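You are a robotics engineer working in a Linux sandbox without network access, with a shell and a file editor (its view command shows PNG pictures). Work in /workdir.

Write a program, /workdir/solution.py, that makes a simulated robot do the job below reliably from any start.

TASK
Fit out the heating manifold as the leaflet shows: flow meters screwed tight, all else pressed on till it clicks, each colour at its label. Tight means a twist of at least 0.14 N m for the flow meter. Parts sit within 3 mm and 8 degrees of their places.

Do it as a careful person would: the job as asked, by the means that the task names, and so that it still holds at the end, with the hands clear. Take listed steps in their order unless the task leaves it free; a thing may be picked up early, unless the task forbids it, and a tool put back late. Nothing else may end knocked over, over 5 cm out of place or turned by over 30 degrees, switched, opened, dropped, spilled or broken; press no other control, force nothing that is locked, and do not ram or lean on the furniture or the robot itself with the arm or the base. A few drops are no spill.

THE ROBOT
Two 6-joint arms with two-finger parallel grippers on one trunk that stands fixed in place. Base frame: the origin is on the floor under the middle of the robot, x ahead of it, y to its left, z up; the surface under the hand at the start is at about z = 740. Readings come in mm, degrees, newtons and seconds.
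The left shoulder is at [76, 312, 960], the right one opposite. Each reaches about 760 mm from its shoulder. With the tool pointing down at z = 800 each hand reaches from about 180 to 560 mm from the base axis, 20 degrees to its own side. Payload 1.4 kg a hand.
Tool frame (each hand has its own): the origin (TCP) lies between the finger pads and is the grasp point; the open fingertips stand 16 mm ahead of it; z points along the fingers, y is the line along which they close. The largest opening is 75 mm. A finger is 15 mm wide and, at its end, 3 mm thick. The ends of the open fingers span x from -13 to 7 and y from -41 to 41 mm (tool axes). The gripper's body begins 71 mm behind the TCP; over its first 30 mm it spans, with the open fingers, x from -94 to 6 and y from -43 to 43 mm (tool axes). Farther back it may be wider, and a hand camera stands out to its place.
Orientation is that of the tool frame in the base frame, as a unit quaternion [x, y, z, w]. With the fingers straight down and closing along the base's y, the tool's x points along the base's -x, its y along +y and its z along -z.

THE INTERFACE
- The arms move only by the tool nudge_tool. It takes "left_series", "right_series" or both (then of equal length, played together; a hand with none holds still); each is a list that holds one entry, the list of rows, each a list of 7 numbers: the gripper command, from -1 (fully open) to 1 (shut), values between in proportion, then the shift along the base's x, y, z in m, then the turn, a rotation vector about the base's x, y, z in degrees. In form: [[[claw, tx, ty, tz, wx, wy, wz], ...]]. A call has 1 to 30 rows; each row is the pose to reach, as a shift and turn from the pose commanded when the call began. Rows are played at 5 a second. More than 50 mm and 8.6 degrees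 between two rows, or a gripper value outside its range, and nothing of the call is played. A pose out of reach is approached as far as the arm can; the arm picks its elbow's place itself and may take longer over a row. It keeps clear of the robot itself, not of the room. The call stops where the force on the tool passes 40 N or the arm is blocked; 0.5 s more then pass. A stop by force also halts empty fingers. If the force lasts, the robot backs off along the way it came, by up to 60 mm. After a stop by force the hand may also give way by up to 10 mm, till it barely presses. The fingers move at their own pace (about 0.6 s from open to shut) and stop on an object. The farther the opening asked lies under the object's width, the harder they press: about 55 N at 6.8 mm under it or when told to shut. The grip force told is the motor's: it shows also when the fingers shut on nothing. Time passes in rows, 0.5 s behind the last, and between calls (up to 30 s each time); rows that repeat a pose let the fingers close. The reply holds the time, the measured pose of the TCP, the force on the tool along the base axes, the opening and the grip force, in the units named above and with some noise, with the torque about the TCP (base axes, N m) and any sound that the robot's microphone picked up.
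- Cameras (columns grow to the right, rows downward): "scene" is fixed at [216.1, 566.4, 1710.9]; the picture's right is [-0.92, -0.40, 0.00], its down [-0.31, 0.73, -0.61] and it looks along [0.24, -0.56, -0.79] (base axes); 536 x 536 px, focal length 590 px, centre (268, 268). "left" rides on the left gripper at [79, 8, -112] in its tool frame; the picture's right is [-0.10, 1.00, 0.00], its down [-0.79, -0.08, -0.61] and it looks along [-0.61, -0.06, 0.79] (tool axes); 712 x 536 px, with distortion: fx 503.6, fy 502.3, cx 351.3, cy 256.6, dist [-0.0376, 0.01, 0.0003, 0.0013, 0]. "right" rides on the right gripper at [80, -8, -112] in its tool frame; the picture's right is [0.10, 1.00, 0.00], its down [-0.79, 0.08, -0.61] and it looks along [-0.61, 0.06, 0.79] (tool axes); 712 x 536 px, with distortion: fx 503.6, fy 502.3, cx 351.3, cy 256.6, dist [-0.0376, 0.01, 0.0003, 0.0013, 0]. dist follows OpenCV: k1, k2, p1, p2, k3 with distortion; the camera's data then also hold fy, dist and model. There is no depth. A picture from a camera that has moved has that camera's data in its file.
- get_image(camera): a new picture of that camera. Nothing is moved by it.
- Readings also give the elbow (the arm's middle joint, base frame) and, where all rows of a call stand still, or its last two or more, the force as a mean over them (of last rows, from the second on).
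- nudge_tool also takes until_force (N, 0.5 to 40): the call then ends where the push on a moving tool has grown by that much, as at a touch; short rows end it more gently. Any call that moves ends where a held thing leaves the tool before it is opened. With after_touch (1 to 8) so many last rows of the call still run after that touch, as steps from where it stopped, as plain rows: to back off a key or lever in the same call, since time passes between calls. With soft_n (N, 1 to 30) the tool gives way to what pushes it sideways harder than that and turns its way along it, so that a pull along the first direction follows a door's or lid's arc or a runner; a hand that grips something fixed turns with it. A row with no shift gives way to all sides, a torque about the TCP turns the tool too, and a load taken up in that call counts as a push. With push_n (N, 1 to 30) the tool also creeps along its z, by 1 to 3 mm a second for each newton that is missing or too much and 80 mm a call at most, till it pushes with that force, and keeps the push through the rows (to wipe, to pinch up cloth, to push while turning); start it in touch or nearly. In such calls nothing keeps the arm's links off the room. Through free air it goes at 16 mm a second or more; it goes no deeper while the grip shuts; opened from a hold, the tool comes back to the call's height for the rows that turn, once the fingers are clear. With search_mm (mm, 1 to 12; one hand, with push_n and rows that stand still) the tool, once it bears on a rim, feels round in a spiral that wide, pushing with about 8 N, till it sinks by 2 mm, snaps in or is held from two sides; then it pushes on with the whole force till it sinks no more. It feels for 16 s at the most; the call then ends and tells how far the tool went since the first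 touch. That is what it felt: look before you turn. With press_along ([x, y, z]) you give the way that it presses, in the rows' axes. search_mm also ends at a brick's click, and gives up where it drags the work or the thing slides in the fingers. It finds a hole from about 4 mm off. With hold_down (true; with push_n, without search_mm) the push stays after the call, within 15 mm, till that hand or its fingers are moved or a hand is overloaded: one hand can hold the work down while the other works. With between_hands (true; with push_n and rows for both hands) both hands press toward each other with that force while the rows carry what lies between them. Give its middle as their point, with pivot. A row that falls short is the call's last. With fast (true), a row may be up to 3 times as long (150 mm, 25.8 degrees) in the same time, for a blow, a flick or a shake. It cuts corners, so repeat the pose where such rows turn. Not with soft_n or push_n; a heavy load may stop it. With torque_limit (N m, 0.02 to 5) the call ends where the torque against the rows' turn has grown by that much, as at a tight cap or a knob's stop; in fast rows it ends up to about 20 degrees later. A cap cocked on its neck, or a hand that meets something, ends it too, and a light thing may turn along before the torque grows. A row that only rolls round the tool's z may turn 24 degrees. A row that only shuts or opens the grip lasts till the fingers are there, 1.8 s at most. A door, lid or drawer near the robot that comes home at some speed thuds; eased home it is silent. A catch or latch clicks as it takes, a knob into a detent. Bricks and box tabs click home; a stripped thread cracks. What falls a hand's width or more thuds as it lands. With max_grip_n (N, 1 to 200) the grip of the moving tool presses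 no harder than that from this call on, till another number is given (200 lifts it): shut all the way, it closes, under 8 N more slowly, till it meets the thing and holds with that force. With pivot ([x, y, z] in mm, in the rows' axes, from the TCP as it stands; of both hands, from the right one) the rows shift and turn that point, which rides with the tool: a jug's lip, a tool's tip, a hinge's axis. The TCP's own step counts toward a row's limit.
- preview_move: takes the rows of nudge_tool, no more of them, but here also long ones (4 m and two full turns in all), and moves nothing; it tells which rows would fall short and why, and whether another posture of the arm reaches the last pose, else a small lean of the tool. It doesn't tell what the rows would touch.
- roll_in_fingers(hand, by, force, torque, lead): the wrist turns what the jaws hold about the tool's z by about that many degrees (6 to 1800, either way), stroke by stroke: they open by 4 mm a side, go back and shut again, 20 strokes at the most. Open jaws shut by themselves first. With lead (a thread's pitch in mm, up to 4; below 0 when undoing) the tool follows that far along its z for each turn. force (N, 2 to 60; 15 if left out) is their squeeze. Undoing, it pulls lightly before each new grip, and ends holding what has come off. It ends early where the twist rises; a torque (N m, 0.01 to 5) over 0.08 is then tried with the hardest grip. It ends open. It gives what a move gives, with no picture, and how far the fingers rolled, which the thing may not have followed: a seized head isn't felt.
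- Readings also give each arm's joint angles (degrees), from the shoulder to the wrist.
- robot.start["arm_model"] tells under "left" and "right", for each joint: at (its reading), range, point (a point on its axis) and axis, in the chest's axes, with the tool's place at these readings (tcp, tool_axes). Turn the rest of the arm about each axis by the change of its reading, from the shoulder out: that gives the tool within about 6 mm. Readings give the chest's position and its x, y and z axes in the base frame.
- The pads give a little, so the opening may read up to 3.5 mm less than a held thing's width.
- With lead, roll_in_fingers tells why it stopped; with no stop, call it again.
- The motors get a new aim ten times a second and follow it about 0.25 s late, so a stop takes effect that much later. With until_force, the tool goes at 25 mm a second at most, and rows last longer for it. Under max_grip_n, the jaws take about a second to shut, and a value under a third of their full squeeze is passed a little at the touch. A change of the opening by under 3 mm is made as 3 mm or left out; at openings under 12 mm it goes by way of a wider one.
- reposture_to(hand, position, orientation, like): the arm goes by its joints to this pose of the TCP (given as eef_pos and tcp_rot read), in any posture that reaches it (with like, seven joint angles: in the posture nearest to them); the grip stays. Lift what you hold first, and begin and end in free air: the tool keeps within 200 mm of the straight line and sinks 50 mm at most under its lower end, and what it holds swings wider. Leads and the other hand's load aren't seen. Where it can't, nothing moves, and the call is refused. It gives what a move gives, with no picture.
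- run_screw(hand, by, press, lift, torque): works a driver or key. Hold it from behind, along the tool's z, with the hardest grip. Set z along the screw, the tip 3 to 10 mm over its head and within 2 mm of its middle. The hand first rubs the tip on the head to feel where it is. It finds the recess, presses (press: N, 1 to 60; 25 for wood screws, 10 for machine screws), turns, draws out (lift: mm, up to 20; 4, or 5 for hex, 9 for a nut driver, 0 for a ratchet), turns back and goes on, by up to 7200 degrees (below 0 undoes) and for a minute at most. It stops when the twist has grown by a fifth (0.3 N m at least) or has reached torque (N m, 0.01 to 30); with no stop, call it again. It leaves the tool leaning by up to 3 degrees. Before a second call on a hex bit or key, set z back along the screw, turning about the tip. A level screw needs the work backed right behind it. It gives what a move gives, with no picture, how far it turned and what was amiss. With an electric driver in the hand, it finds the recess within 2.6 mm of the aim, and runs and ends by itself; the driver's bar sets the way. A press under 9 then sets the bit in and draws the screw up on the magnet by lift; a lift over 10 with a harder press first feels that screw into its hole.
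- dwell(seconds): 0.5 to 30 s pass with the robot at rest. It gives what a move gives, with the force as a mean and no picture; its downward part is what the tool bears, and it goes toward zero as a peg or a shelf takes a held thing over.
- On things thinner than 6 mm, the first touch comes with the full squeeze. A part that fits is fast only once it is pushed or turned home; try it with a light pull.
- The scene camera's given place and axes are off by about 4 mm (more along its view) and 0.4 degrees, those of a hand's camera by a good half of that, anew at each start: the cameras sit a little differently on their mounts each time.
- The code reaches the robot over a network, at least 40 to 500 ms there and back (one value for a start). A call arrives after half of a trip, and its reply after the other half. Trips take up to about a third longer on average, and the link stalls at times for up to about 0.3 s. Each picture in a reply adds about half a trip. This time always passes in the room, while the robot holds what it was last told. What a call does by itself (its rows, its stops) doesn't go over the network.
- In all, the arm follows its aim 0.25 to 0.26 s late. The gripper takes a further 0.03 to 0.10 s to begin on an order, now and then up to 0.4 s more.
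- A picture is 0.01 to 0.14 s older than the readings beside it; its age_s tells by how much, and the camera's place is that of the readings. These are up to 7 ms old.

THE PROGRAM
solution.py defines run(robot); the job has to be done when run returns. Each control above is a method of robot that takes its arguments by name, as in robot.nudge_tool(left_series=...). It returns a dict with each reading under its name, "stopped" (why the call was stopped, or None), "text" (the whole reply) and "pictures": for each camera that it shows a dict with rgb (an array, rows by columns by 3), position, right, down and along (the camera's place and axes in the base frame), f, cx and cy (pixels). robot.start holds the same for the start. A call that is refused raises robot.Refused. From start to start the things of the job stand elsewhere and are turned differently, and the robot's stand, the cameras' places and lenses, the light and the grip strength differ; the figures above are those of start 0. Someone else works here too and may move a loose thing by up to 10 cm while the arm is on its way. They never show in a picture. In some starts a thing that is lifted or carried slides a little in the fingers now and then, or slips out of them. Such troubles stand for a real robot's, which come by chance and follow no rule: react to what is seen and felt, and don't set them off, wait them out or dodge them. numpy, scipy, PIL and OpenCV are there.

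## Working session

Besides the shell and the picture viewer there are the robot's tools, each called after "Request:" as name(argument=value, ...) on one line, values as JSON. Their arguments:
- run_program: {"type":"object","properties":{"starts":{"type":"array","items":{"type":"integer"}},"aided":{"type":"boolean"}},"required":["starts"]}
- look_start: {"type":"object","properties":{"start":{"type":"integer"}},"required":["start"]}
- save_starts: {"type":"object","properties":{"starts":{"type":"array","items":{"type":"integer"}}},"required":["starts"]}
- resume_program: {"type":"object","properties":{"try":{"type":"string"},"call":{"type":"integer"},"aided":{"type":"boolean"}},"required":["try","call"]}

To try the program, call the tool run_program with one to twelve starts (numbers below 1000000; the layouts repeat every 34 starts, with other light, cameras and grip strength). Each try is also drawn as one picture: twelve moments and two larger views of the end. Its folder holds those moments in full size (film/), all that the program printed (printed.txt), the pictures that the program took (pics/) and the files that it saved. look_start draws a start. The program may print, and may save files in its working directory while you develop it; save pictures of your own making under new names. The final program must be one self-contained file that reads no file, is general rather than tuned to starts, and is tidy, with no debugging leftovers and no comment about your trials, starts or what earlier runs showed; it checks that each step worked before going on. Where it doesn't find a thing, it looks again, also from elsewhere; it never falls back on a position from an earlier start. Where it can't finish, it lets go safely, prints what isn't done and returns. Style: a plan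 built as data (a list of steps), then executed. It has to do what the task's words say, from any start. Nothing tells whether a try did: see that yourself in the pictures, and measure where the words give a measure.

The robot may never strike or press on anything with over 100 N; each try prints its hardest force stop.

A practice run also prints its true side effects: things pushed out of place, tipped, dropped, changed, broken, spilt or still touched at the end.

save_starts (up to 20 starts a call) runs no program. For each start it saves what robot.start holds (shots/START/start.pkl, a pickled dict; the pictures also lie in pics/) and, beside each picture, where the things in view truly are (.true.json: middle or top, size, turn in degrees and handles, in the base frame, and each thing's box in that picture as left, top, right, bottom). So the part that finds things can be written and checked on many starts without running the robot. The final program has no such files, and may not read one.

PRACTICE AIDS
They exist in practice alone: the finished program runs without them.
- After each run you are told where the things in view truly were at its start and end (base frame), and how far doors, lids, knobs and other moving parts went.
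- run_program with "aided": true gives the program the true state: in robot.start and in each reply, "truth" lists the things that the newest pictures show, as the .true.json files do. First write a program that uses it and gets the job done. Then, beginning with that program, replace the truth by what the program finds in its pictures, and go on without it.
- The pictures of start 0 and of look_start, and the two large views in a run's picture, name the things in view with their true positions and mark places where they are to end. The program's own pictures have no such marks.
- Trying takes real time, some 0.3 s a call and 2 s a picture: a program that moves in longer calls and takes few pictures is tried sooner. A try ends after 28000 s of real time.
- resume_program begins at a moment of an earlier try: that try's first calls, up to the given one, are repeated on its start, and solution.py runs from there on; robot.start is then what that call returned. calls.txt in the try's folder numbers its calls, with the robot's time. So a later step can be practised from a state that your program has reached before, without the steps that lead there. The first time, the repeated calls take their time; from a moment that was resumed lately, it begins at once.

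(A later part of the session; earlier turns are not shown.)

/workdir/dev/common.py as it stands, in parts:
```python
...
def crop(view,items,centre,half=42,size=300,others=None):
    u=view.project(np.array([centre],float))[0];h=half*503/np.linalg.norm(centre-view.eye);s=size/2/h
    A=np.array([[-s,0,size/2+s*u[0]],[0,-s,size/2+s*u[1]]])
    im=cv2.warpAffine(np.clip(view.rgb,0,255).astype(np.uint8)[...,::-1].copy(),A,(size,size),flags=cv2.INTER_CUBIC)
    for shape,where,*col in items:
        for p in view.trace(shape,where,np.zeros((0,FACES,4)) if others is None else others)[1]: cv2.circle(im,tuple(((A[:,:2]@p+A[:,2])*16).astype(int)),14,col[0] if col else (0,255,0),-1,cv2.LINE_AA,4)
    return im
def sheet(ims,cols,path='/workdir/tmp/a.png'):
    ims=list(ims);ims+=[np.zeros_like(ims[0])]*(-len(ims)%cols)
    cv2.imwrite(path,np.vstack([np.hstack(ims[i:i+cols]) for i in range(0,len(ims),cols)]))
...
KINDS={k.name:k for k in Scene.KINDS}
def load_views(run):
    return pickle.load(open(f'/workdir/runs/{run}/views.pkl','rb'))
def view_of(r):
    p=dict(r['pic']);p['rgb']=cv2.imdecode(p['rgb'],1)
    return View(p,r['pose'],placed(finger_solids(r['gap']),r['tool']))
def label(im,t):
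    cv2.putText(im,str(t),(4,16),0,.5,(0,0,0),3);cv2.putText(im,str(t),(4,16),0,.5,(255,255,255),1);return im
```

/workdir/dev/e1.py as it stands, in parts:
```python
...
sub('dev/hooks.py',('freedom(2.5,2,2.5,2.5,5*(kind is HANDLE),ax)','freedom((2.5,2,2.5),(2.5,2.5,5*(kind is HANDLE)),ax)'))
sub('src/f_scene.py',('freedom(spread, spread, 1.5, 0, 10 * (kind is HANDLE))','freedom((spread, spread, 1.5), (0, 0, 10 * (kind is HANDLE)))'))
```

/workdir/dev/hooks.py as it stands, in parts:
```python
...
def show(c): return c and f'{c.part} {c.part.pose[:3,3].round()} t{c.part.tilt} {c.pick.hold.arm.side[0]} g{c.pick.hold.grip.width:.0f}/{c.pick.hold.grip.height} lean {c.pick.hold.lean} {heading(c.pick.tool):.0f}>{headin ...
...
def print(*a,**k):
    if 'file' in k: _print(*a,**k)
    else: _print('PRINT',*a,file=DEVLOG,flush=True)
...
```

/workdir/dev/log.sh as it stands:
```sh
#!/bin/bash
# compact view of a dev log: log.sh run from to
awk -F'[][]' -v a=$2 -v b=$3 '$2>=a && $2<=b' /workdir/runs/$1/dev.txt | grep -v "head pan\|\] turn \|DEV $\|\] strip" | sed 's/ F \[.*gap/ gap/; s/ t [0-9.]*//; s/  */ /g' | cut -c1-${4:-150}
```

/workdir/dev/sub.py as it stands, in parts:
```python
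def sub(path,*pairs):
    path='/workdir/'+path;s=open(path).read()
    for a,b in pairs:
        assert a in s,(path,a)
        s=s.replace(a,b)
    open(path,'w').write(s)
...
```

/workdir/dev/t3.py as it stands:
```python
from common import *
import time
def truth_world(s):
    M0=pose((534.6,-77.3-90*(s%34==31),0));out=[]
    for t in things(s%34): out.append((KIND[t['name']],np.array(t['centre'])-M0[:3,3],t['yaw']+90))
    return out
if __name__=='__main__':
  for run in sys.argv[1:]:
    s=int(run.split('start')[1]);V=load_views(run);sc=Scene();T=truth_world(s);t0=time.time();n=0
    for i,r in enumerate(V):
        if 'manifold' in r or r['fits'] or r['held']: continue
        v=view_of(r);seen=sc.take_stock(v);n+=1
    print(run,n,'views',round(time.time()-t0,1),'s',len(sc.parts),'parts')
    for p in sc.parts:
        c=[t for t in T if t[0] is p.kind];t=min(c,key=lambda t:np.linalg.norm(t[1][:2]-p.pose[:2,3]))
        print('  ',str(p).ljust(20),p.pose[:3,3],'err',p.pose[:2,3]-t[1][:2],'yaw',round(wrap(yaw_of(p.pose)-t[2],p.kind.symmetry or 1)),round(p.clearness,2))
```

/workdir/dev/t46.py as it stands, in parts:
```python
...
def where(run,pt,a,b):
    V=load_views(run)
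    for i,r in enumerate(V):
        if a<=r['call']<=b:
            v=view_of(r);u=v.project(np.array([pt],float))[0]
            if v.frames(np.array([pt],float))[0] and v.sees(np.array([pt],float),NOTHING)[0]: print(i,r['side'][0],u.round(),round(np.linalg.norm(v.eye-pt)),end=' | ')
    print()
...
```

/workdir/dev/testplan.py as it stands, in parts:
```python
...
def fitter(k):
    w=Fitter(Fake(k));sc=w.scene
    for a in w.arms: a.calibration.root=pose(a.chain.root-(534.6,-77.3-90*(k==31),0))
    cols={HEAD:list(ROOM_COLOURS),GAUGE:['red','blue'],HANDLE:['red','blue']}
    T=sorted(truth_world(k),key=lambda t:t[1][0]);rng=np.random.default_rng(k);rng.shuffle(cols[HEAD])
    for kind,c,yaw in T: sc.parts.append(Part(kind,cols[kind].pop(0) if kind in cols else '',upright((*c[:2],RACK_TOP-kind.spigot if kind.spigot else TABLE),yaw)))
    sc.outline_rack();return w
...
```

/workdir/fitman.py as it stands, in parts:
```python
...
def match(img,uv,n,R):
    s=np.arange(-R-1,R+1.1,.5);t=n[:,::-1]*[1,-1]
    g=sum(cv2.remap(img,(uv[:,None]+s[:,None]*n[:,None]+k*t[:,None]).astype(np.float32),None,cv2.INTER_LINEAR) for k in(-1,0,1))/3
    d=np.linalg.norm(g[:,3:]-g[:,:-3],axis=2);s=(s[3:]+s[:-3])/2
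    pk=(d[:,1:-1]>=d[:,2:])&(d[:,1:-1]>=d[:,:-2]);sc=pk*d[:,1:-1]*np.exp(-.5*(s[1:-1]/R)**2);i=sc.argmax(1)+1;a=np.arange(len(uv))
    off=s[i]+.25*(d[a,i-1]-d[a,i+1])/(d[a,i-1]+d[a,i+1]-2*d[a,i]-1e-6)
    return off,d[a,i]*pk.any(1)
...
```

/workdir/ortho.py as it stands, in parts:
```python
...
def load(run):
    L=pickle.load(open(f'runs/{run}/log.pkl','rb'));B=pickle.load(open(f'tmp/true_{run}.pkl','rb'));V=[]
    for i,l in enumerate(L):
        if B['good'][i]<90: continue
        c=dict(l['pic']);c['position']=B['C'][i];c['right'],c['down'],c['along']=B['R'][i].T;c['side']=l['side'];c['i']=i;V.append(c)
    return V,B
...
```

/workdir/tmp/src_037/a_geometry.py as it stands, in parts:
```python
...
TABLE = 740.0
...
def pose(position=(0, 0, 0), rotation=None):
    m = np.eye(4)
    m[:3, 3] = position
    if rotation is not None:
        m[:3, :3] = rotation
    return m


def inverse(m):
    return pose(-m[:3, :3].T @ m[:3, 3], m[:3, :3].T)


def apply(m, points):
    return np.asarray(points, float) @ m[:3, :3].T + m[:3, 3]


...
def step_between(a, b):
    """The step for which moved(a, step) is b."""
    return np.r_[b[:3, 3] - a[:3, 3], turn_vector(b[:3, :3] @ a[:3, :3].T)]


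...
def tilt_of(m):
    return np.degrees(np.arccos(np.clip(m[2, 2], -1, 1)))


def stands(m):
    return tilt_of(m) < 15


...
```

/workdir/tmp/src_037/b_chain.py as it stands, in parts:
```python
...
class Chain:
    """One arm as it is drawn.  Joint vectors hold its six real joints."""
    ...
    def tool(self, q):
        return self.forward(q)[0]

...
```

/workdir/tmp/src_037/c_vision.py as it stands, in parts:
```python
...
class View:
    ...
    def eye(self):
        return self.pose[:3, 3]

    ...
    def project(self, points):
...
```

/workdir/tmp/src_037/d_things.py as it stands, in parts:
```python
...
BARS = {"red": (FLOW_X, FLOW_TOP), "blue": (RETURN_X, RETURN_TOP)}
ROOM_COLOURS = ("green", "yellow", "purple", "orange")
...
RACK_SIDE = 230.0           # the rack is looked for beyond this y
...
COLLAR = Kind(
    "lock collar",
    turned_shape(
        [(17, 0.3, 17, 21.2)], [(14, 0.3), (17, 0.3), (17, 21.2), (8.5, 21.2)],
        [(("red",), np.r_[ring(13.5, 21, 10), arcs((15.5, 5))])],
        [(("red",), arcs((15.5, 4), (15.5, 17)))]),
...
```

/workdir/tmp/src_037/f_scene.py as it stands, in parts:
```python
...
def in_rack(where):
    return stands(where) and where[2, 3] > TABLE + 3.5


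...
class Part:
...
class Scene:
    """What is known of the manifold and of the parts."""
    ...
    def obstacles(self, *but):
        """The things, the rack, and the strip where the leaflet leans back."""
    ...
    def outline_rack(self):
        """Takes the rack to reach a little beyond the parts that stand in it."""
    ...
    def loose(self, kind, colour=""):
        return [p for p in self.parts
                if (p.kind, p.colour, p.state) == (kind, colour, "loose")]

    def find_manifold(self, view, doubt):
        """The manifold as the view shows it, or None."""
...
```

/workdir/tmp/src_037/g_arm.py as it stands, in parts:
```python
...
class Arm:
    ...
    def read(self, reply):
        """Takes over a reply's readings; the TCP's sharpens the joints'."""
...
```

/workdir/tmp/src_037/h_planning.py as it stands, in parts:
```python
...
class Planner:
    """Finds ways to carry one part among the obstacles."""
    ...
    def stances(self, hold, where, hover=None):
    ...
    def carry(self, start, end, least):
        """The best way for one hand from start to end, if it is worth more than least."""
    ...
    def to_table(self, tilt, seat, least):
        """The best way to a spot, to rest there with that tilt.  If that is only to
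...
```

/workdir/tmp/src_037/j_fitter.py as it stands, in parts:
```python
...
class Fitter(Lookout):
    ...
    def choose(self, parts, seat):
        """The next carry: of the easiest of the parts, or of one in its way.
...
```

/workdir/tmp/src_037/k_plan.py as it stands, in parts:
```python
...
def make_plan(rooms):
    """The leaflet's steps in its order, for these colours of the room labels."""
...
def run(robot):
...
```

```bash
cd /workdir/dev; cat testplan.py; cat t47.py; python - <<'E'
from common import *
V=load_views('037_start278')
print(len(V))
for i in range(50,len(V)):
    r=V[i];print(i,r['call'],r['side'],[(p[:3,3].round().tolist(),round(tilt_of(p))) for k,c,p,s in r['parts'] if k=='lock collar' and s!='fast'])
E
./log.sh 037_start278 100 174 200 | tail -22; grep -v "DEV" ../runs/037_start278/dev.txt | awk -F'[][]' '$2>=140 && $2<=190' | grep turn | cut -c1-200 | tail -20
```

```text
from common import *
from t3 import truth_world
import time
say=lambda *a:None
_h=open('/workdir/dev/hooks.py').read();exec(_h[_h.index('def show(c)'):_h.index('def rel')])
class Fake:
    def __init__(s,k): s.start=pickle.load(open(f'/workdir/shots/{k}/start.pkl','rb'))
def fitter(k):
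    w=Fitter(Fake(k));sc=w.scene
    for a in w.arms: a.calibration.root=pose(a.chain.root-(534.6,-77.3-90*(k==31),0))
    cols={HEAD:list(ROOM_COLOURS),GAUGE:['red','blue'],HANDLE:['red','blue']}
    T=sorted(truth_world(k),key=lambda t:t[1][0]);rng=np.random.default_rng(k);rng.shuffle(cols[HEAD])
    for kind,c,yaw in T: sc.parts.append(Part(kind,cols[kind].pop(0) if kind in cols else '',upright((*c[:2],RACK_TOP-kind.spigot if kind.spigot else TABLE),yaw)))
    sc.outline_rack();return w
def world(k): w=fitter(k);return w.arms,w.scene
def put(arm,links):
    arm.q=arm.aim=links-arm.calibration.errors(links,np.zeros(6))
def dry(w,st,log):
    sc=w.scene
    for n in range(7):
        t=time.time()
        L=sc.loose(st.kind,st.colour)
        if not L: return
        c=w.choose(L,st.seat)
        if c is None:
            p=L[0];lump=Part(LUMP,'',pose((*p.middle[:2],max(TABLE,apply(p.pose,p.kind.cloud)[:,2].min()))))
            c=next(filter(None,(Planner(w.arms,lump,sc.obstacles(p)+(0,0,0,g)).to_table(0,None,-np.inf) for g in (0,2,4))),None)
            if c is None: log('  NOWAY',st,p.middle.round());sc.parts.remove(p);return
            log('  LUMP',show(c),f'{time.time()-t:.0f}s');p.pose=c.place.where@inverse(lump.pose)@p.pose;continue
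        p=c.part;b=c.place.where;arm=c.pick.hold.arm;bad=''
        put(arm,Arm.PARKED);arm.opening=arm.gap=c.pick.hold.grip.width+14
        try:
            R=route(arm,c.pick.before(60),sc.obstacles());m=room(arm,map(arm.tool_at,R),sc.obstacles());arm.held=p;p.state='held';arm.in_hand=inverse(c.place.tool)@b;arm.opening=0;arm.gap=c.pick.hold.grip.width;put(arm,arm.links_for(c.pick.lifted(35)))
            R=route(arm,arm.tool_for(raised(b,st.kind.rim+30 if b is st.seat else 20)),sc.obstacles());m=min(m,room(arm,map(arm.tool_at,R),sc.obstacles()))
            if m<3: bad=f'TIGHT {m:.0f}'
        except Trouble as e: bad=f'ROUTE {e} {arm.held}'
        log('  ',show(c),f'{time.time()-t:.0f}s',bad)
        arm.held=None;p.state='loose';p.pose=b
        if b is st.seat: p.state='fast';return
    log('  LOOP',st);p.pose,p.state=st.seat,'fast'
if __name__=='__main__':
  for k in map(int,sys.argv[1:]):
    w=fitter(k);print('layout',k)
    for st in make_plan(ROOM_COLOURS): dry(w,st,lambda *a:print(k,*a,flush=True))
from common import *
np.set_printoptions(precision=2)
def why(run,i,kind,pt,tilt):
    r=load_views(run)[i];sc=Scene();sc.parts=[Part(KINDS[k],c,p,s) for k,c,p,s in r['parts'] if s!='held'];v=view_of(r)
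    print(run[-3:],i,'known',[(str(p),p.tilt) for p in sc.parts if np.linalg.norm(p.middle[:2]-pt)<30],end=' ')
    places=grid(np.arange(-21,22,3.5)+pt[0],np.arange(-21,22,3.5)+pt[1],TABLE);others=sc.solids(*[p for p in sc.parts if p.state=='loose']);G=sc.candidates(v,kind,tilt,places,others);print(len(G),'guesses')
    oth=np.vstack([others,[[(0,0,1,0.5-TABLE)]*FACES]]);out=[]
    for g in G:
        f=sc.best_fit(v,kind,g,oth);sh=v.shown_colours(kind.shape,f.pose,oth);e=sc.examine(v,kind,g,others)
        out.append((f.support,f'   {apply(f.pose,(0,0,kind.height/2)).round()} tilt {tilt_of(f.pose):.0f} head {heading(f.pose):.0f} sup {f.support:.2f} n {f.count}/{len(v.trace(kind.shape,f.pose)[0])} {[(k,round(float(a),2),b) for k,(a,b) in sh.items()]} {e and round(e.clearness,2)}'))
    for o in sorted(out)[::-1][:2]: print(o[1])
if __name__=='__main__':
    why('032_start147',28,GAUGE,(-281,286),180)
    for i in (189,190,191,193,194,195): why('032_start141',i,VENT,(48,-253),90)
67
50 512 right [([-134.0, -137.0, 741.0], 0), ([10.0, -229.0, 739.0], 0), ([-110.0, -243.0, 740.0], 0), ([110.0, -225.0, 740.0], 0)]
51 519 right [([-134.0, -137.0, 741.0], 0), ([10.0, -229.0, 739.0], 0), ([-110.0, -243.0, 740.0], 0), ([110.0, -225.0, 740.0], 0)]
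52 522 right [([-134.0, -137.0, 741.0], 0), ([10.0, -229.0, 739.0], 0), ([-110.0, -243.0, 740.0], 0), ([110.0, -225.0, 740.0], 0)]
53 524 right [([-134.0, -137.0, 741.0], 0), ([10.0, -229.0, 739.0], 0), ([-110.0, -243.0, 740.0], 0), ([110.0, -225.0, 740.0], 0)]
54 534 right [([10.0, -229.0, 739.0], 0), ([-110.0, -243.0, 740.0], 0), ([110.0, -225.0, 740.0], 0)]
55 536 right [([10.0, -229.0, 739.0], 0), ([-106.0, -246.0, 741.0], 0), ([110.0, -225.0, 740.0], 0)]
56 542 right [([10.0, -229.0, 739.0], 0), ([-106.0, -247.0, 740.0], 0), ([110.0, -225.0, 740.0], 0)]
57 545 right [([10.0, -229.0, 739.0], 0), ([-106.0, -247.0, 740.0], 0), ([110.0, -225.0, 740.0], 0)]
58 547 right [([10.0, -229.0, 739.0], 0), ([-106.0, -247.0, 740.0], 0), ([110.0, -225.0, 740.0], 0)]
59 560 right [([10.0, -229.0, 739.0], 0), ([110.0, -225.0, 740.0], 0)]
60 563 right [([10.0, -229.0, 739.0], 0), ([111.0, -227.0, 740.0], 0)]
61 566 right [([10.0, -229.0, 739.0], 0), ([111.0, -227.0, 740.0], 0)]
62 569 right [([10.0, -229.0, 739.0], 0), ([111.0, -227.0, 739.0], 0)]
63 572 right [([10.0, -229.0, 739.0], 0), ([111.0, -226.0, 739.0], 0)]
64 575 right [([10.0, -229.0, 739.0], 0), ([111.0, -227.0, 739.0], 0)]
65 578 right [([10.0, -229.0, 739.0], 0), ([111.0, -227.0, 739.0], 0)]
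66 581 right [([10.0, -229.0, 739.0], 0), ([111.0, -226.0, 739.0], 0)]
[100] TURN right 18 27 [np.float64(115.00290042748907)]
[106] view 29 right manifold [-5.2 -2.5 -4.2 -0.4 0.1 0.1]
[174] TROUBLE screw in the flow meter at circuit 1 the meter does not get tight
[174] TURN right 22 27 [np.float64(115.11240233758038)]
[144] turn 780.0 0.07 [-1.7 -2.1 -9.8  0.0  1.5  0.4] F [-2.9 -2.7 -1.0] T [-5 17  7] gap 24.6 grip 15.0 t 299.2
[151] turn 816.0 0.03 [-1.7 -1.3 -1.0 -0.2  0.3  0.8] F [2.1 2.0 1.4] T [  1 -11   3] gap 24.6 grip 14.5 t 316.6
[152] turn 852.0 0.08 [-1.5 -2.1 -1.2 -0.3  0.5  0.7] F [1.0 1.8 0.8] T [-2 -6  8] gap 24.6 grip 14.6 t 318.6
[153] turn 888.0 0.07 [-2.3 -2.0 -1.2 -0.3  0.7  0.5] F [-3.2 -2.9  0.2] T [6 4 7] gap 24.6 grip 13.8 t 320.8
[154] turn 924.0 0.08 [-2.0 -2.1 -1.2 -0.1  0.7  0.7] F [-3.9 -2.4  1.2] T [-5  7  8] gap 24.6 grip 14.5 t 322.9
[155] turn 936.0 0.06 [-1.6 -1.5 -1.3 -0.1  0.7  0.7] F [-3.8 -2.7  0.2] T [-6  6  6] gap 24.6 grip 14.3 t 324.1
[161] turn 972.0 0.03 [-1.1 -0.3  1.2 -0.0  0.5  0.6] F [2.3 2.2 2.5] T [-4 -1  3] gap 24.6 grip 14.0 t 337.6
[162] turn 1008.0 0.07 [-0.9 -0.8  1.5 -0.1  0.2  0.8] F [2.0 0.8 0.6] T [ 4 -1  7] gap 24.6 grip 14.3 t 339.6
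[163] turn 1044.0 0.05 [-0.6 -1.7  1.0 -0.1  0.2  0.6] F [-2.5 -2.7  1.8] T [-4  3  5] gap 24.6 grip 14.8 t 341.6
[164] turn 1080.0 0.12 [-0.3 -2.5  1.1 -0.1  0.4  1.1] F [-1.3 -1.4  3.8] T [ 1  4 12] gap 24.6 grip 13.9 t 343.6
[165] turn 1092.0 0.16 [ 0.1 -2.7  0.9 -0.2  0.4  1.2] F [-3.4 -2.5  2.4] T [ 0 -1 16] gap 24.6 grip 14.5 t 344.8
[183] turn 1128.0 0.12 [-2.2  0.5 -3.6 -0.1  0.5  1.8] F [2.6 2.4 1.4] T [ 2  2 12] gap 24.9 grip 14.5 t 384.1
[184] turn 1164.0 0.3 [-3.0 -2.7 -3.3 -0.9  0.9  2.0] F [2.6 2.2 1.4] T [-3  7 30] gap 24.9 grip 14.8 t 386.1
```

```bash
cd /workdir/dev; cat > t60.py <<'E'
from testplan import *
def state(run,i,k=None):
    """a fitter with the run's belief at view i"""
    V=load_views(run);P=pickle.load(open(f'/workdir/runs/{run}/plays.pkl','rb'));r=V[i]
    w=fitter(int(run.split('start')[1])%34 if k is None else k)
    w.scene.parts=[Part(KINDS[k],c,p,s,clearness=1) for k,c,p,s in r['parts']]
    sc=Scene();sc.parts=[Part(KINDS[k],c,p,s) for k,c,p,s in V[24]['parts']];sc.outline_rack();w.scene.rack=sc.rack
    for a in w.arms:
        v=[v for v in V[:max(i+1,25)] if v['side']==a.side][-1];p=[p for p in P if p['side']==a.side and p['call']<v['call']][-1]
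        base=v['tool']@inverse(a.chain.tool(p['links']))
        a.calibration.root=base@pose(a.chain.root)
        print(a.side,'base',base[:3,3],step_between(np.eye(4),base)[3:],a.calibration.base[:3,3])
    return w
if __name__=='__main__':
    w=state('037_start278',59);plan=make_plan(ROOM_COLOURS);st=plan[6]
    parts=w.scene.loose(COLLAR)
    print(show(w.choose(parts,st.seat)))
    for p in parts:
        for ign,name in (((),'all'),([q for q in w.scene.parts if q.state=='loose'],'none')):
            pl=Planner(w.arms,p,w.scene.obstacles(p,*ign))
            picks=[s for h in pl.holds for s in pl.stances(h,p.pose)];places=[s for h in pl.holds for s in pl.stances(h,st.seat,41)]
            print(p.pose[:3,3],name,len(picks),sum(s.worth>-99 for s in picks),len(places),sum(s.worth>-99 for s in places),show(pl.carry(p.pose,st.seat,-np.inf)),show(pl.to_table(0,st.seat,-np.inf)))
E
python t60.py; cat ../src/e_calibration.py
```

```text
left base [-525.85   80.56    0.70] [ 0.04 -0.37 -0.02] [-525.85   80.56    0.70]
right base [-504.56   75.86   -7.91] [ 0.09 -0.78  0.32] [-504.56   75.86   -7.91]
None
[   9.63 -229.19  738.73] all 532 0 757 518 None None
[   9.63 -229.19  738.73] none 532 0 757 518 None None
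[ 109.75 -225.15  740.41] all 390 0 757 518 None None
[ 109.75 -225.15  740.41] none 390 0 757 518 None None


# ------------------------------------------------------------- calibration

class Calibration:
    """Where an arm truly is, learnt from its pictures of the manifold.

    The unknowns are each joint's offset, its give under load and its play,
    the arm's place in the world, and the camera's seat on the hand."""

    EXPECTED = np.r_[np.zeros(6), 0.04, 0.04, 0.025, 0.3, 0.3, 0.33,
                     0.16, 0, 0, 0, 0.1, 0.02, np.zeros(12)]
    SPREAD = np.r_[0.6, 0.6, 0.6, 3, 3, 3, 0.01, 0.012, 0.012, 0.06, 0.06, 0.06,
                   0.05, 0.01, 0.01, 0.03, 0.05, 0.03,
                   60, 60, 10, 1.5, 1.5, 4, 1.5, 1.5, 1.5, 0.25, 0.25, 0.25]
    USUAL_LOAD = np.array([0, 8, 5, 0, 0, 0])
    PLAY_LOAD = np.array([0.22, 1, 1, 0.12, 0.1, 0.1])
    SCATTER = np.array([0.45, 0.45, 0.45, 0.09, 0.09, 0.09])
    AHEAD = np.array([530, -80, 0])     # the middle of the search for the manifold

    def __init__(self, chain):
        self.chain = chain
        self.values = self.EXPECTED.copy()
        self.covariance = np.diag(self.SPREAD**2)
        self.root = pose(chain.root - self.AHEAD)
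        self.sights = []

    @property
    def base(self):
        return moved(self.root, self.values[18:24]) @ pose(-self.chain.root)

    def terms(self, q, lag):
        load = self.chain.weight_torques(q) + Chain.STIFFNESS * lag
        return np.hstack([np.eye(6), np.diag(load - self.USUAL_LOAD),
                          np.diag(np.tanh(load / self.PLAY_LOAD))])

    def errors(self, q, lag):
        """True joint angles less read ones, when they trail the aim by lag."""
        return self.terms(q, lag) @ self.values[:18]

    def camera(self, q, terms, mount):
        """The camera's pose, and the step it takes with each unknown."""
        links, base = q + terms @ self.values[:18], self.base
        seat = moved(mount, self.values[24:])
        tool = base @ self.chain.tool(links)
        camera = tool @ seat
        lever = camera[:3, 3] - self.root[:3, 3] - self.values[18:21]
        by_base = np.eye(6)
        by_base[:3, 3:] = np.radians(np.cross(np.eye(3), lever)).T
        by_joint = np.kron(np.eye(2), base[:3, :3]) @ self.chain.jacobian(links, seat[:3, 3])
        return camera, np.hstack([by_joint @ terms, by_base,
                                  np.kron(np.eye(2), tool[:3, :3])])

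    def doubt(self, q, terms, mount):
        """How far the camera may be off, as columns of steps."""
        slopes = self.camera(q, terms, mount)[1]
        return np.linalg.cholesky(slopes @ self.covariance @ slopes.T
                                  + np.diag(self.SCATTER**2))

    def learn(self, q, terms, mount, camera, information):
        """Takes in a picture that was found to be taken from that pose."""
        weight = np.linalg.solve(
            np.eye(6) + information * self.SCATTER**2, information)
        self.sights.append((q, terms, mount, camera, weight))
        for _ in range(4):
            normal = np.diag(self.SPREAD**-2)
            pull = normal @ (self.EXPECTED - self.values)
            for *reading, camera, weight in self.sights:
                expected, slopes = self.camera(*reading)
                miss = step_between(expected, camera)
                if len(self.sights) > 4:
                    weight = weight / (1 + miss @ weight @ miss / 30)
                normal = normal + slopes.T @ weight @ slopes
                pull = pull + slopes.T @ weight @ miss
            self.covariance = np.linalg.inv(normal)
            self.values = self.values + self.covariance @ pull
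```

```bash
cd /workdir/dev; cat sub.py; python - <<'E'
from sub import *
sub('src/f_scene.py',("    return stands(where) and where[2, 3] > TABLE + 3.5","    return stands(where) and where[1, 3] > RACK_SIDE and where[2, 3] > TABLE + 3.5"))
E
python t60.py | cut -c1-250
python - <<'E'
import re,glob,numpy as np
for f in sorted(glob.glob('/workdir/runs/03[0-7]_start*/dev.txt')):
    L=open(f).read().split('\n');last=None;tr=None
    for l in L:
        m=re.match(r'\[(\d+)\] CARRY (?:press on|screw in) the .*? at (?:circuit \d|the \w+ bar) (.*?) \[(.*?)\] t(\d+)',l)
        if m:
            p=np.array(m[3].split(),float)
            if tr: print(f.split('/')[3],m[1],m[2][-12:],tr,last[:2],'->',p[:2],'t'+m[4],round(np.linalg.norm((p-last)[:2])))
            last=p;tr=None
        elif 'TROUBLE' in l and last is not None:
            tr=tr or ('MOVED' if 'not where' in l else 'DROP' if 'left the' in l else None)
E
```

```text
def sub(path,*pairs):
    path='/workdir/'+path;s=open(path).read()
    for a,b in pairs:
        assert a in s,(path,a)
        s=s.replace(a,b)
    open(path,'w').write(s)
def between(path,a,b,new):
    path='/workdir/'+path;s=open(path).read();i=s.index(a);j=s.index(b,i) if b else len(s)
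    open(path,'w').write(s[:i]+new+s[j:])
left base [-525.85   80.56    0.70] [ 0.04 -0.37 -0.02] [-525.85   80.56    0.70]
right base [-504.56   75.86   -7.91] [ 0.09 -0.78  0.32] [-504.56   75.86   -7.91]
lock collar [  10.00 -229.00  739.00] t0 r g33/13 lean 10 -15>68 w -5.6 to [-50.00 -27.50] t0
[   9.63 -229.19  738.73] all 532 291 757 518 lock collar [  10.00 -229.00  739.00] t0 r g33/13 lean 10 -15>68 w -5.6 to [-50.00 -27.50] t0 lock collar [  10.00 -229.00  739.00] t0 r g33/13 lean 10 -15>53 w -4.2 to [-225.00   70.00] t0
[   9.63 -229.19  738.73] none 532 324 757 518 lock collar [  10.00 -229.00  739.00] t0 r g33/13 lean 10 -15>68 w -5.6 to [-50.00 -27.50] t0 lock collar [  10.00 -229.00  739.00] t0 r g33/13 lean 10 -15>53 w -4.2 to [-225.00   70.00] t0
[ 109.75 -225.15  740.41] all 390 174 757 518 lock collar [ 110.00 -225.00  740.00] t0 r g33/13 lean 26 15>-0 w -8.6 to [-50.00 -27.50] t0 lock collar [ 110.00 -225.00  740.00] t0 r g33/13 lean 26 15>45 w -7.6 to [-150.00   70.00] t0
[ 109.75 -225.15  740.41] none 390 197 757 518 lock collar [ 110.00 -225.00  740.00] t0 r g33/13 lean 26 15>-0 w -8.6 to [-50.00 -27.50] t0 lock collar [ 110.00 -225.00  740.00] t0 r g33/13 lean 26 15>45 w -7.6 to [-150.00   70.00] t0
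030_start38 811 air vent MOVED [137. 386.] -> [137. 387.] t0 1
030_start38 826 air vent MOVED [137. 387.] -> [139. 387.] t0 2
030_start38 841 air vent MOVED [139. 387.] -> [137. 386.] t0 2
030_start38 856 air vent MOVED [137. 386.] -> [137. 386.] t0 0
030_start38 871 air vent MOVED [137. 386.] -> [138. 387.] t0 1
030_start38 886 air vent MOVED [138. 387.] -> [138. 387.] t0 0
030_start38 901 air vent MOVED [138. 387.] -> [ 79. 408.] t0 63
030_start39 663 flow meter DROP [-19. 349.] -> [ 47. 286.] t99 91
030_start39 1289 e valve head MOVED [  97. -328.] -> [ 156. -346.] t90 62
030_start41 1010 e valve head DROP [-196.   65.] -> [-193.   69.] t90 5
030_start41 1194 air vent MOVED [-204.   91.] -> [-184.  427.] t0 337
030_start41 1245 air vent MOVED [-184.  427.] -> [-194.   89.] t90 338
030_start41 1336 flow meter DROP [-12. 361.] -> [-45. 313.] t0 58
030_start42 104 flow meter MOVED [ -9. 322.] -> [-11. 321.] t99 2
030_start42 142 flow meter MOVED [-204.   94.] -> [-214.  102.] t99 13
030_start42 1452 e valve head DROP [-245. -258.] -> [-199.  189.] t90 449
030_start42 2559 air vent DROP [-150.   68.] -> [ 47. 391.] t0 378
030_start42 2579 air vent DROP [ 47. 391.] -> [ 47. 390.] t0 1
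030_start42 2626 air vent MOVED [ 45. 393.] -> [ 45. 394.] t0 1
030_start42 2641 air vent MOVED [ 45. 394.] -> [ 46. 394.] t0 1
030_start42 2656 air vent MOVED [ 46. 394.] -> [ 46. 393.] t0 1
030_start42 2671 air vent MOVED [ 46. 393.] -> [ 46. 394.] t0 1
030_start42 2686 air vent MOVED [ 46. 394.] -> [ 45. 394.] t0 1
030_start42 2701 air vent MOVED [ 45. 394.] -> [ 45. 394.] t0 0
031_start190 574 lock collar DROP [  15. -251.] -> [  16. -252.] t0 1
031_start192 651 n valve head DROP [  34. -288.] -> [  27. -286.] t0 7
031_start192 849  wing handle DROP [ 111. -398.] -> [-201. -104.] t90 429
032_start141 189  thermometer MOVED [-173.  263.] -> [-173.  264.] t90 1
032_start141 277  wing handle MOVED [ -39. -296.] -> [ -55. -368.] t0 74
034_start145 164  thermometer MOVED [-177.   61.] -> [-180.   56.] t90 6
034_start145 483  thermometer MOVED [-77. 416.] -> [-77. 416.] t37 0
034_start145 606 air vent MOVED [-166.   48.] -> [-153.   56.] t90 15
034_start145 1022 lock collar MOVED [-156.   66.] -> [-119.  115.] t180 61
034_start145 1180 w valve head MOVED [-184. -320.] -> [-252.    5.] t90 332
034_start147 114  thermometer MOVED [-287.  293.] -> [-283.  391.] t180 98
034_start147 166  thermometer MOVED [-143.   61.] -> [-154.   67.] t90 13
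034_start147 175  thermometer MOVED [-154.   67.] -> [-145.   59.] t90 12
034_start153 162  thermometer MOVED [-143.   60.] -> [-142.   61.] t90 1
034_start153 829 flow meter DROP [-262.  270.] -> [-162.  309.] t99 107
034_start153 901 flow meter DROP [-148.   69.] -> [-52.  84.] t0 97
034_start153 1175 w valve head MOVED [-144. -436.] -> [-139. -435.] t180 5
034_start153 1230 w valve head MOVED [-134.   51.] -> [-141.   45.] t90 9
034_start192 131  thermometer MOVED [-178.   62.] -> [-181.   58.] t90 5
034_start192 883 w valve head DROP [-108. -323.] -> [-143.  -11.] t90 314
034_start192 933 w valve head DROP [-227.   69.] -> [-234.   31.] t90 39
035_start256 439 lock collar DROP [-183.   65.] -> [-192. -114.] t0 179
035_start256 465 flow meter MOVED [-199.  -79.] -> [-197.  -71.] t99 8
035_start256 514 flow meter DROP [-167.   -6.] -> [-251.   -5.] t99 84
035_start257 535 lock collar DROP [  31. -241.] -> [ -88. -211.] t0 123
035_start257 583 lock collar DROP [ 125. -255.] -> [ 128. -185.] t0 70
035_start257 920  wing handle DROP [-118. -425.] -> [-272.   96.] t90 543
035_start257 1063 air vent DROP [  4. 408.] -> [ 62. 431.] t0 62
035_start257 1407 air vent DROP [-187.   72.] -> [-168.   75.] t90 19
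035_start259 693 e valve head MOVED [ -93. -297.] -> [ -66. -361.] t0 69
035_start261 696 n valve head MOVED [  26. -301.] -> [ 123. -310.] t0 97
036_start263 577 lock collar MOVED [ -31. -210.] -> [ -29. -210.] t0 2
036_start264 894  wing handle MOVED [-168.   92.] -> [-160.   89.] t0 9
036_start273 700 e valve head MOVED [ 152. -325.] -> [  63. -313.] t0 90
037_start270 573 lock collar MOVED [ 108. -252.] -> [  84. -201.] t0 56
037_start277 613 e valve head MOVED [ 134. -221.] -> [ 151. -314.] t0 95
037_start279 671 e valve head MOVED [ -35. -321.] -> [ -74. -231.] t0 98
037_start280 530 lock collar DROP [ -26. -259.] -> [  14. -248.] t0 41
037_start280 837  wing handle DROP [-137. -400.] -> [-305.   71.] t90 500
```

```bash
cd /workdir/dev; cat > t61.py <<'E'
from common import *
def boxlines(x,y,z):
    P=lambda i,j,k:(x[i],y[j],z[k]);out=[]
    for a in (0,1):
        for b in (0,1): out+=[(P(0,a,b),P(1,a,b)),(P(a,0,b),P(a,1,b)),(P(a,b,0),P(a,b,1))]
    return out
def pic(run,i,centre,boxes,half=110,size=740):
    r=load_views(run)[i];v=view_of(r)
    sc=Scene();f=sc.find_manifold(v,np.diag([4,4,4,.7,.7,.7]));m=f.pose if f else np.eye(4)
    centre=np.array(centre,float);im=crop(v,[],centre,half,size)
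    im=(255*(im/255.)**.7).astype(np.uint8)
    u=v.project(np.array([centre]))[0];s=size/2/(half*503/np.linalg.norm(centre-v.eye));A=np.array([[-s,0,size/2+s*u[0]],[0,-s,size/2+s*u[1]]])
    for b in boxes:
        for p,q in boxlines(*b):
            U=v.project(apply(m,np.linspace(p,q,8)))@A[:,:2].T+A[:,2];cv2.polylines(im,[(U*16).astype(np.int32)],False,(0,255,0),1,cv2.LINE_AA,4)
    return label(im,f'{run[-3:]} {i} {f is not None}')
if __name__=='__main__':
    B=[((x-18,x+18),(-172,175),(top-49,top-14)) for x,top in BARS.values()]
    sheet([pic('037_start270',i,(0,-140,780),B) for i in (65,66,67,69)],2)
E
python t61.py; sed -n 1,177p ../src/a_geometry.py | grep -n "^def \|^[A-Z]* =" 
```

```text
18:TABLE = 740.0
19:UP = np.array([0.0, 0.0, 1.0])
28:def spin(axis, angle):
37:def pose(position=(0, 0, 0), rotation=None):
45:def inverse(m):
49:def apply(m, points):
53:def shifted(m, shift):
57:def raised(m, height):
61:def backed(m, by):
65:def turn_matrix(turn):
69:def turn_vector(rotation):
73:def moved(m, step):
78:def step_between(a, b):
83:def upright(position, yaw=0.0):
87:def tilt_of(m):
91:def stands(m):
95:def lies(m):
99:def heading(m):
104:def wrap(angle, period=360.0):
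108:def unit(v):
112:def outside(point, low, high):
117:def hand_axes(yaw, lean):
122:def ring(radius, z, count):
127:def grid(xs, ys, zs):
131:FACES = 18
134:def solid(corners):
141:def block(xs, ys, zs):
145:def frustum(r0, z0, r1, z1):
149:def placed(solids, m):
153:def heights_over(solids, points):
158:def clearance(solids, points, enough=30.0):
166:def hidden(solids, points, eye, swell=-0.3):
```

View /workdir/tmp/a.png

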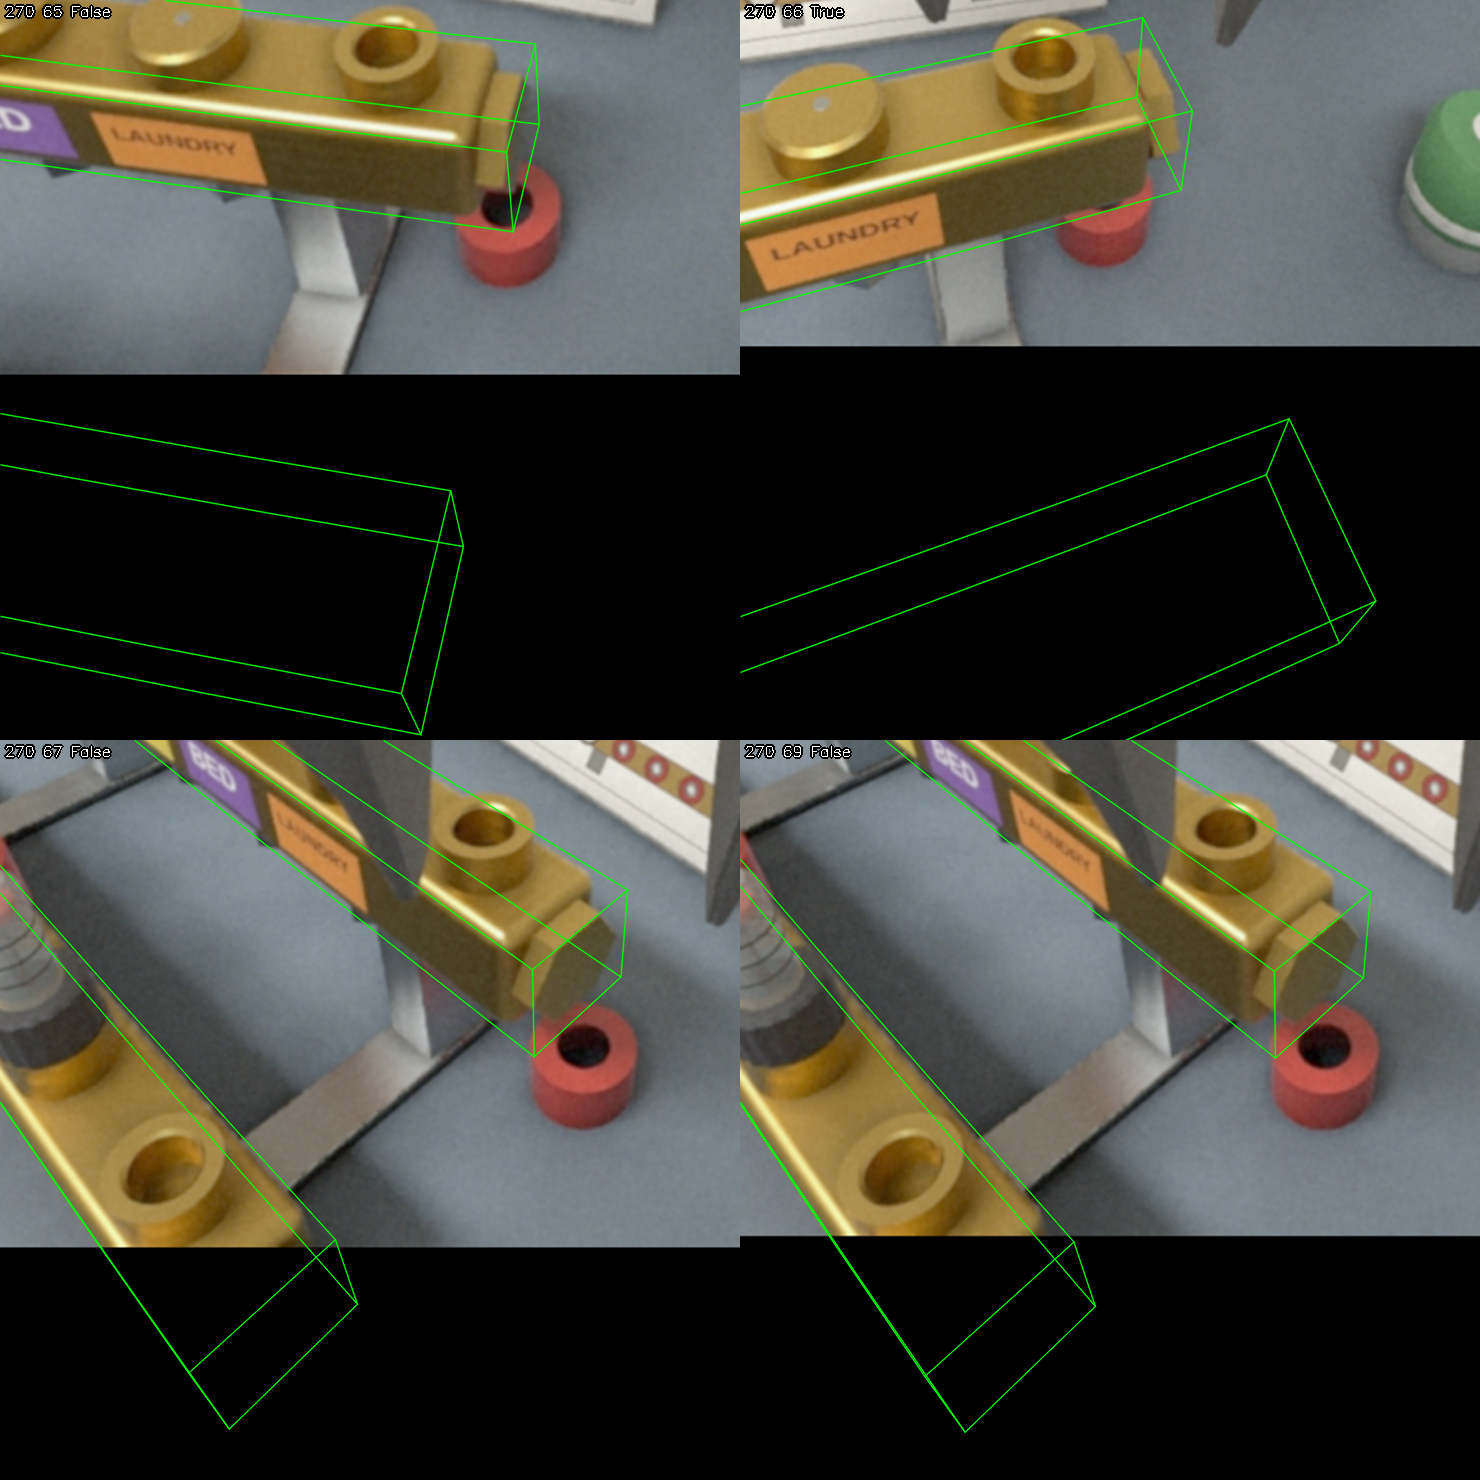

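```bash
cd /workdir; sed -n 110,177p src/a_geometry.py; cat src/b_chain.py; cp -r src tmp/src_038pre
```

```text
def outside(point, low, high):
    """How far a point lies from the box with these corners."""
    return np.linalg.norm(point - np.clip(point, low, high))


def hand_axes(yaw, lean):
    """Tool axes: fingers down, closing level, tips leaning ahead along yaw."""
    return spin(2, yaw) @ spin(1, 180 - lean)


def ring(radius, z, count):
    a = np.arange(count) * 2 * np.pi / count
    return np.c_[radius * np.cos(a), radius * np.sin(a), np.full(count, z)]


def grid(xs, ys, zs):
    return np.stack(np.meshgrid(xs, ys, zs), -1).reshape(-1, 3).astype(float)


FACES = 18


def solid(corners):
    """A convex solid, as FACES half-spaces: rows (n, d) with n.x + d <= 0."""
    planes = ConvexHull(np.asarray(corners, float)).equations
    planes = planes[np.unique(planes.round(4), axis=0, return_index=True)[1]]
    return np.resize(planes, (FACES, 4))


def block(xs, ys, zs):
    return solid(list(itertools.product(xs, ys, zs)))


def frustum(r0, z0, r1, z1):
    return solid(np.r_[ring(r0, z0, FACES - 2), ring(r1, z1, FACES - 2)])


def placed(solids, m):
    return np.asarray(solids) @ inverse(m)


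def heights_over(solids, points):
    """Signed distance of each point from each face: solids x faces x points."""
    return solids[..., :3] @ points.T + solids[..., 3:]


def clearance(solids, points, enough=30.0):
    """About the least distance between the points and the solids, up to enough."""
    middle = points.mean(0, keepdims=True)
    reach = np.linalg.norm(points - middle, axis=1).max()
    near = solids[heights_over(solids, middle).max(1)[:, 0] < reach + enough]
    return heights_over(near, points).max(1).min(initial=enough)


def hidden(solids, points, eye, swell=-0.3):
    """Which points lie behind one of the solids, as seen from the eye."""
    if not len(points):
        return np.zeros(0, bool)
    there = heights_over(solids, eye[None]) - swell
    box = np.array(list(itertools.product(*zip(points.min(0), points.max(0)))))
    between = ~((there > 0) & (heights_over(solids, box) > swell)).all(2).any(1)
    here, there = heights_over(solids[between], points) - swell, there[between]
    crossing = here / (here - there + 1e-9)
    enter = np.where(here > 0, np.where(there > 0, 2.0, crossing), 0.0).max(1)
    leave = np.where((there > 0) & (here <= 0), crossing, 1.0).min(1)
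    return (enter < leave).any(0)


# -------------------------------------------------------------- kinematics

class Chain:
    """One arm as it is drawn.  Joint vectors hold its six real joints."""

    LOW = np.array([-148.0, -88, 14, -88, 2, -118])
    HIGH = np.array([173.0, 118, 175, 88, 178, 118])
    LINKS = np.array([(20, 0, 0), (0, 0, 264), (-60, 0, 245), (0, 0, 74),
                      (0, 0, 0), (44, 0, 166.3)])
    AXES = (2, 1, 1, 1, 0, 2)
    ZERO = np.array([0, 0, 0, 0, 90, 0])
    STIFFNESS = np.radians([80, 80, 80, 10, 10, 10])    # N m per degree

    def __init__(self, side):
        hand = 1 if side == "left" else -1
        self.root = np.array([60.0, 300 * hand, 960])
        self.sense = np.array([-hand, 1, 1, 1, -hand, -hand])

    def forward(self, q):
        """The tool's pose, and the place and the axis of each joint."""
        point, axes = self.root, np.eye(3)
        places, hinges = np.zeros((6, 3)), np.zeros((6, 3))
        for j, angle in enumerate((q - self.ZERO) * self.sense):
            places[j], hinges[j] = point, axes[:, self.AXES[j]] * self.sense[j]
            axes = axes @ spin(self.AXES[j], angle)
            point = point + axes @ self.LINKS[j]
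        return pose(point, axes), places, hinges

    def tool(self, q):
        return self.forward(q)[0]

    def jacobian(self, q, point=(0, 0, 0)):
        """The step of a point of the tool for one degree of each joint."""
        tool, places, hinges = self.forward(q)
        levers = apply(tool, point) - places
        return np.vstack([np.radians(np.cross(hinges, levers)).T, hinges.T])

    def joints(self, tool):
        """The joint angles for a tool pose, or None if it is out of reach."""
        x, y, z = tool[:3, 3] - tool[:3, :3] @ self.LINKS[5] - self.root
        bearing = np.degrees(np.arctan2(y, x))
        m = spin(2, -bearing) @ tool[:3, :3]
        pitch = np.arctan2(m[0, 2], m[2, 2]) % (2 * np.pi)
        upper, wrist = self.LINKS[1, 2], self.LINKS[3, 2]
        fore = np.linalg.norm(self.LINKS[2])
        out = np.hypot(x, y) - self.LINKS[0, 0] - wrist * np.sin(pitch)
        up = z - wrist * np.cos(pitch)
        cosine = (out**2 + up**2 - upper**2 - fore**2) / (2 * upper * fore)
        if abs(cosine) > 1:
            return None
        bend = np.arccos(cosine)
        shoulder = np.arctan2(out, up) - np.arctan2(
            fore * np.sin(bend), upper + fore * cosine)
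        elbow = bend + np.arctan2(-self.LINKS[2, 0], self.LINKS[2, 2])
        q = self.ZERO + self.sense * np.degrees([
            np.radians(bearing), shoulder, elbow, pitch - shoulder - elbow,
            -np.arcsin(np.clip(m[1, 2], -1, 1)), np.arctan2(m[1, 0], m[1, 1])])
        return q if (q >= self.LOW).all() and (q <= self.HIGH).all() else None

    def weight_torques(self, q):
        """What the arm's own weight asks of each joint, roughly."""
        tool, places, hinges = self.forward(q)
        masses = [(1.4, (places[1] + places[2]) / 2, 1),
                  (1.0, (places[2] + places[3]) / 2, 2), (0.45, places[3], 2),
                  (0.4, places[4], 3),
                  (0.8, places[4] + tool[:3, :3] @ (10, 0, 60), 5)]
        moments = sum(kg * (centre - places) * (np.arange(6) <= last)[:, None]
                      for kg, centre, last in masses)
        torques = (hinges * np.cross(moments, -0.00981 * UP)).sum(1)
        return torques * (1, 1, 1, 1, 2, 1)

    def body_room(self, q):
        """About how far the hand and its camera are from the chest and the shoulder."""
        hand, camera = apply(self.tool(q), [(-44, 0, -130), (87, 0, -123)])
        chest = (0, -400, 0), (153, 400, 858)
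        return min(outside(hand, *chest) - 85, outside(camera, *chest) - 30,
                   outside(camera, self.root * (1, 1, 0), self.root) - 90)

    def slack(self, q):
        """About how many degrees the joints are from their limits, from a
        stretched elbow and from bringing the arm against the robot's body."""
        wrist = outside(self.forward(q)[1][4], (0, -330, 0), (0, 330, np.inf)) - 235
        return min((q - self.LOW - (0, 0, 10, 0, 0, 0)).min(), (self.HIGH - q).min(),
                   wrist / 2, self.body_room(q) / 2)
```

```bash
cd /workdir; ls tmp/src_038pre | head -3; grep -n "steep\|plain_room\|ways_out\|\.before(\|\.lifted(" src/*.py dev/hooks.py dev/testplan.py | cut -c1-160
```

```text
a_geometry.py
b_chain.py
c_vision.py
src/h_planning.py:112:def ways_out(tool):
src/h_planning.py:143:    def plain_room(self):
src/h_planning.py:144:        return self.hold.room(self.where, ways_out(self.tool), self.obstacles,
src/h_planning.py:148:    def steep_room(self):
src/h_planning.py:150:        if not self.picking or self.plain_room > 5 or in_rack(self.where):
src/h_planning.py:156:    def steep(self):
src/h_planning.py:157:        return self.steep_room > self.plain_room
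src/h_planning.py:161:        return self.hold.room(self.where, [self.tool, self.before(60), self.lifted(45)],
src/h_planning.py:166:        return self.hold.arm.swung(self.tool, 0.65 * by) if self.steep else backed(self.tool, by)
src/h_planning.py:169:        return self.hold.arm.swung(self.tool, by) if self.steep else raised(self.tool, by)
src/h_planning.py:173:        free = max(self.plain_room, self.steep_room)
src/h_planning.py:300:        return (hold.room(where, ways_out(tool), obstacles, PICK_PLAY) > 4
src/j_fitter.py:70:            arm.slide(self.stance.lifted(35), 8)
src/j_fitter.py:130:        self.travel(arm, carry.pick.before(60))
src/j_fitter.py:137:        arm.slide(carry.pick.lifted(35), 8)
src/j_fitter.py:152:        self.travel(arm, stance.before(60))
src/j_fitter.py:169:            arm.slide(raised(stance.before(back), 4), 8)
src/j_fitter.py:180:            arm.slide(stance.before(60))
dev/hooks.py:63:def show(c): return c and f'{c.part} {c.part.pose[:3,3].round()} t{c.part.tilt} {c.pick.hold.arm.side[0]} g{c.pick.hold.grip.width:.0f}/{c.pick.
dev/testplan.py:33:            R=route(arm,c.pick.before(60),sc.obstacles());m=room(arm,map(arm.tool_at,R),sc.obstacles());arm.held=p;p.state='held';arm.in_hand
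```

```bash
cd /workdir/dev; cat > t62.py <<'E'
from common import *
import re
np.set_printoptions(precision=0,suppress=True)
for f in sorted(glob.glob('/workdir/runs/03[0-9]_start*/plays.pkl'))+sorted(glob.glob('/workdir/runs/04[0-9]_start*/plays.pkl')):
    run=f.split('/')[3];P=pickle.load(open(f,'rb'));D=[p for p in P if p['stop'] and 'left the tool' in p['stop']]
    if not D or run[:3] in ('032','033','034') or run[:3]<(sys.argv[1:] or ['030'])[0]: continue
    V=load_views(run)
    for p in D:
        v=[v for v in V if v['side']==p['side'] and v['call']<=p['call']][-1];pp=[q for q in P if q['side']==p['side'] and q['call']<v['call']][-1]
        ch=Chain(p['side']);base=v['tool']@inverse(ch.tool(pp['links']));T=lambda l:(base@ch.tool(l))[:3,3]
        h=v['held'] and v['held'][0];nxt=[w for w in V if w['call']>p['call']]
        old=[q for k,c,q,s in v['parts'] if s=='loose'];land=None
        for w in nxt[:70]:
            new=[(q,k) for k,c,q,s in w['parts'] if s=='loose' and k==h and all(np.linalg.norm(q[:2,3]-o[:2,3])>15 for o in old)]
            if new: land=apply(new[0][0],(0,0,KINDS[h].height/2));tl=tilt_of(new[0][0]);break
        path=p['path'];end=T(path[-1]) if len(path) else None
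        print(run[:3],run[9:],p['call'],p['side'][0],h,p['who'],re.search(r'row \d+',p['stop'])[0],len(p['aims']),'from',T(p['links0']),'at',T(p['links']),'to',end,'land',land,land is not None and (round(tl),round(np.linalg.norm((land-T(p['links']))[:2]))))
E
python t62.py
```

```text
Traceback (most recent call last):
  File "/workdir/dev/t62.py", line 7, in <module>
    V=load_views(run)
  File "/workdir/dev/common.py", line 61, in load_views
    return pickle.load(open(f'/workdir/runs/{run}/views.pkl','rb'))
                       ~~~~^^^^^^^^^^^^^^^^^^^^^^^^^^^^^^^^^^^^^^^
FileNotFoundError: [Errno 2] No such file or directory: '/workdir/runs/030_start39/views.pkl'
```

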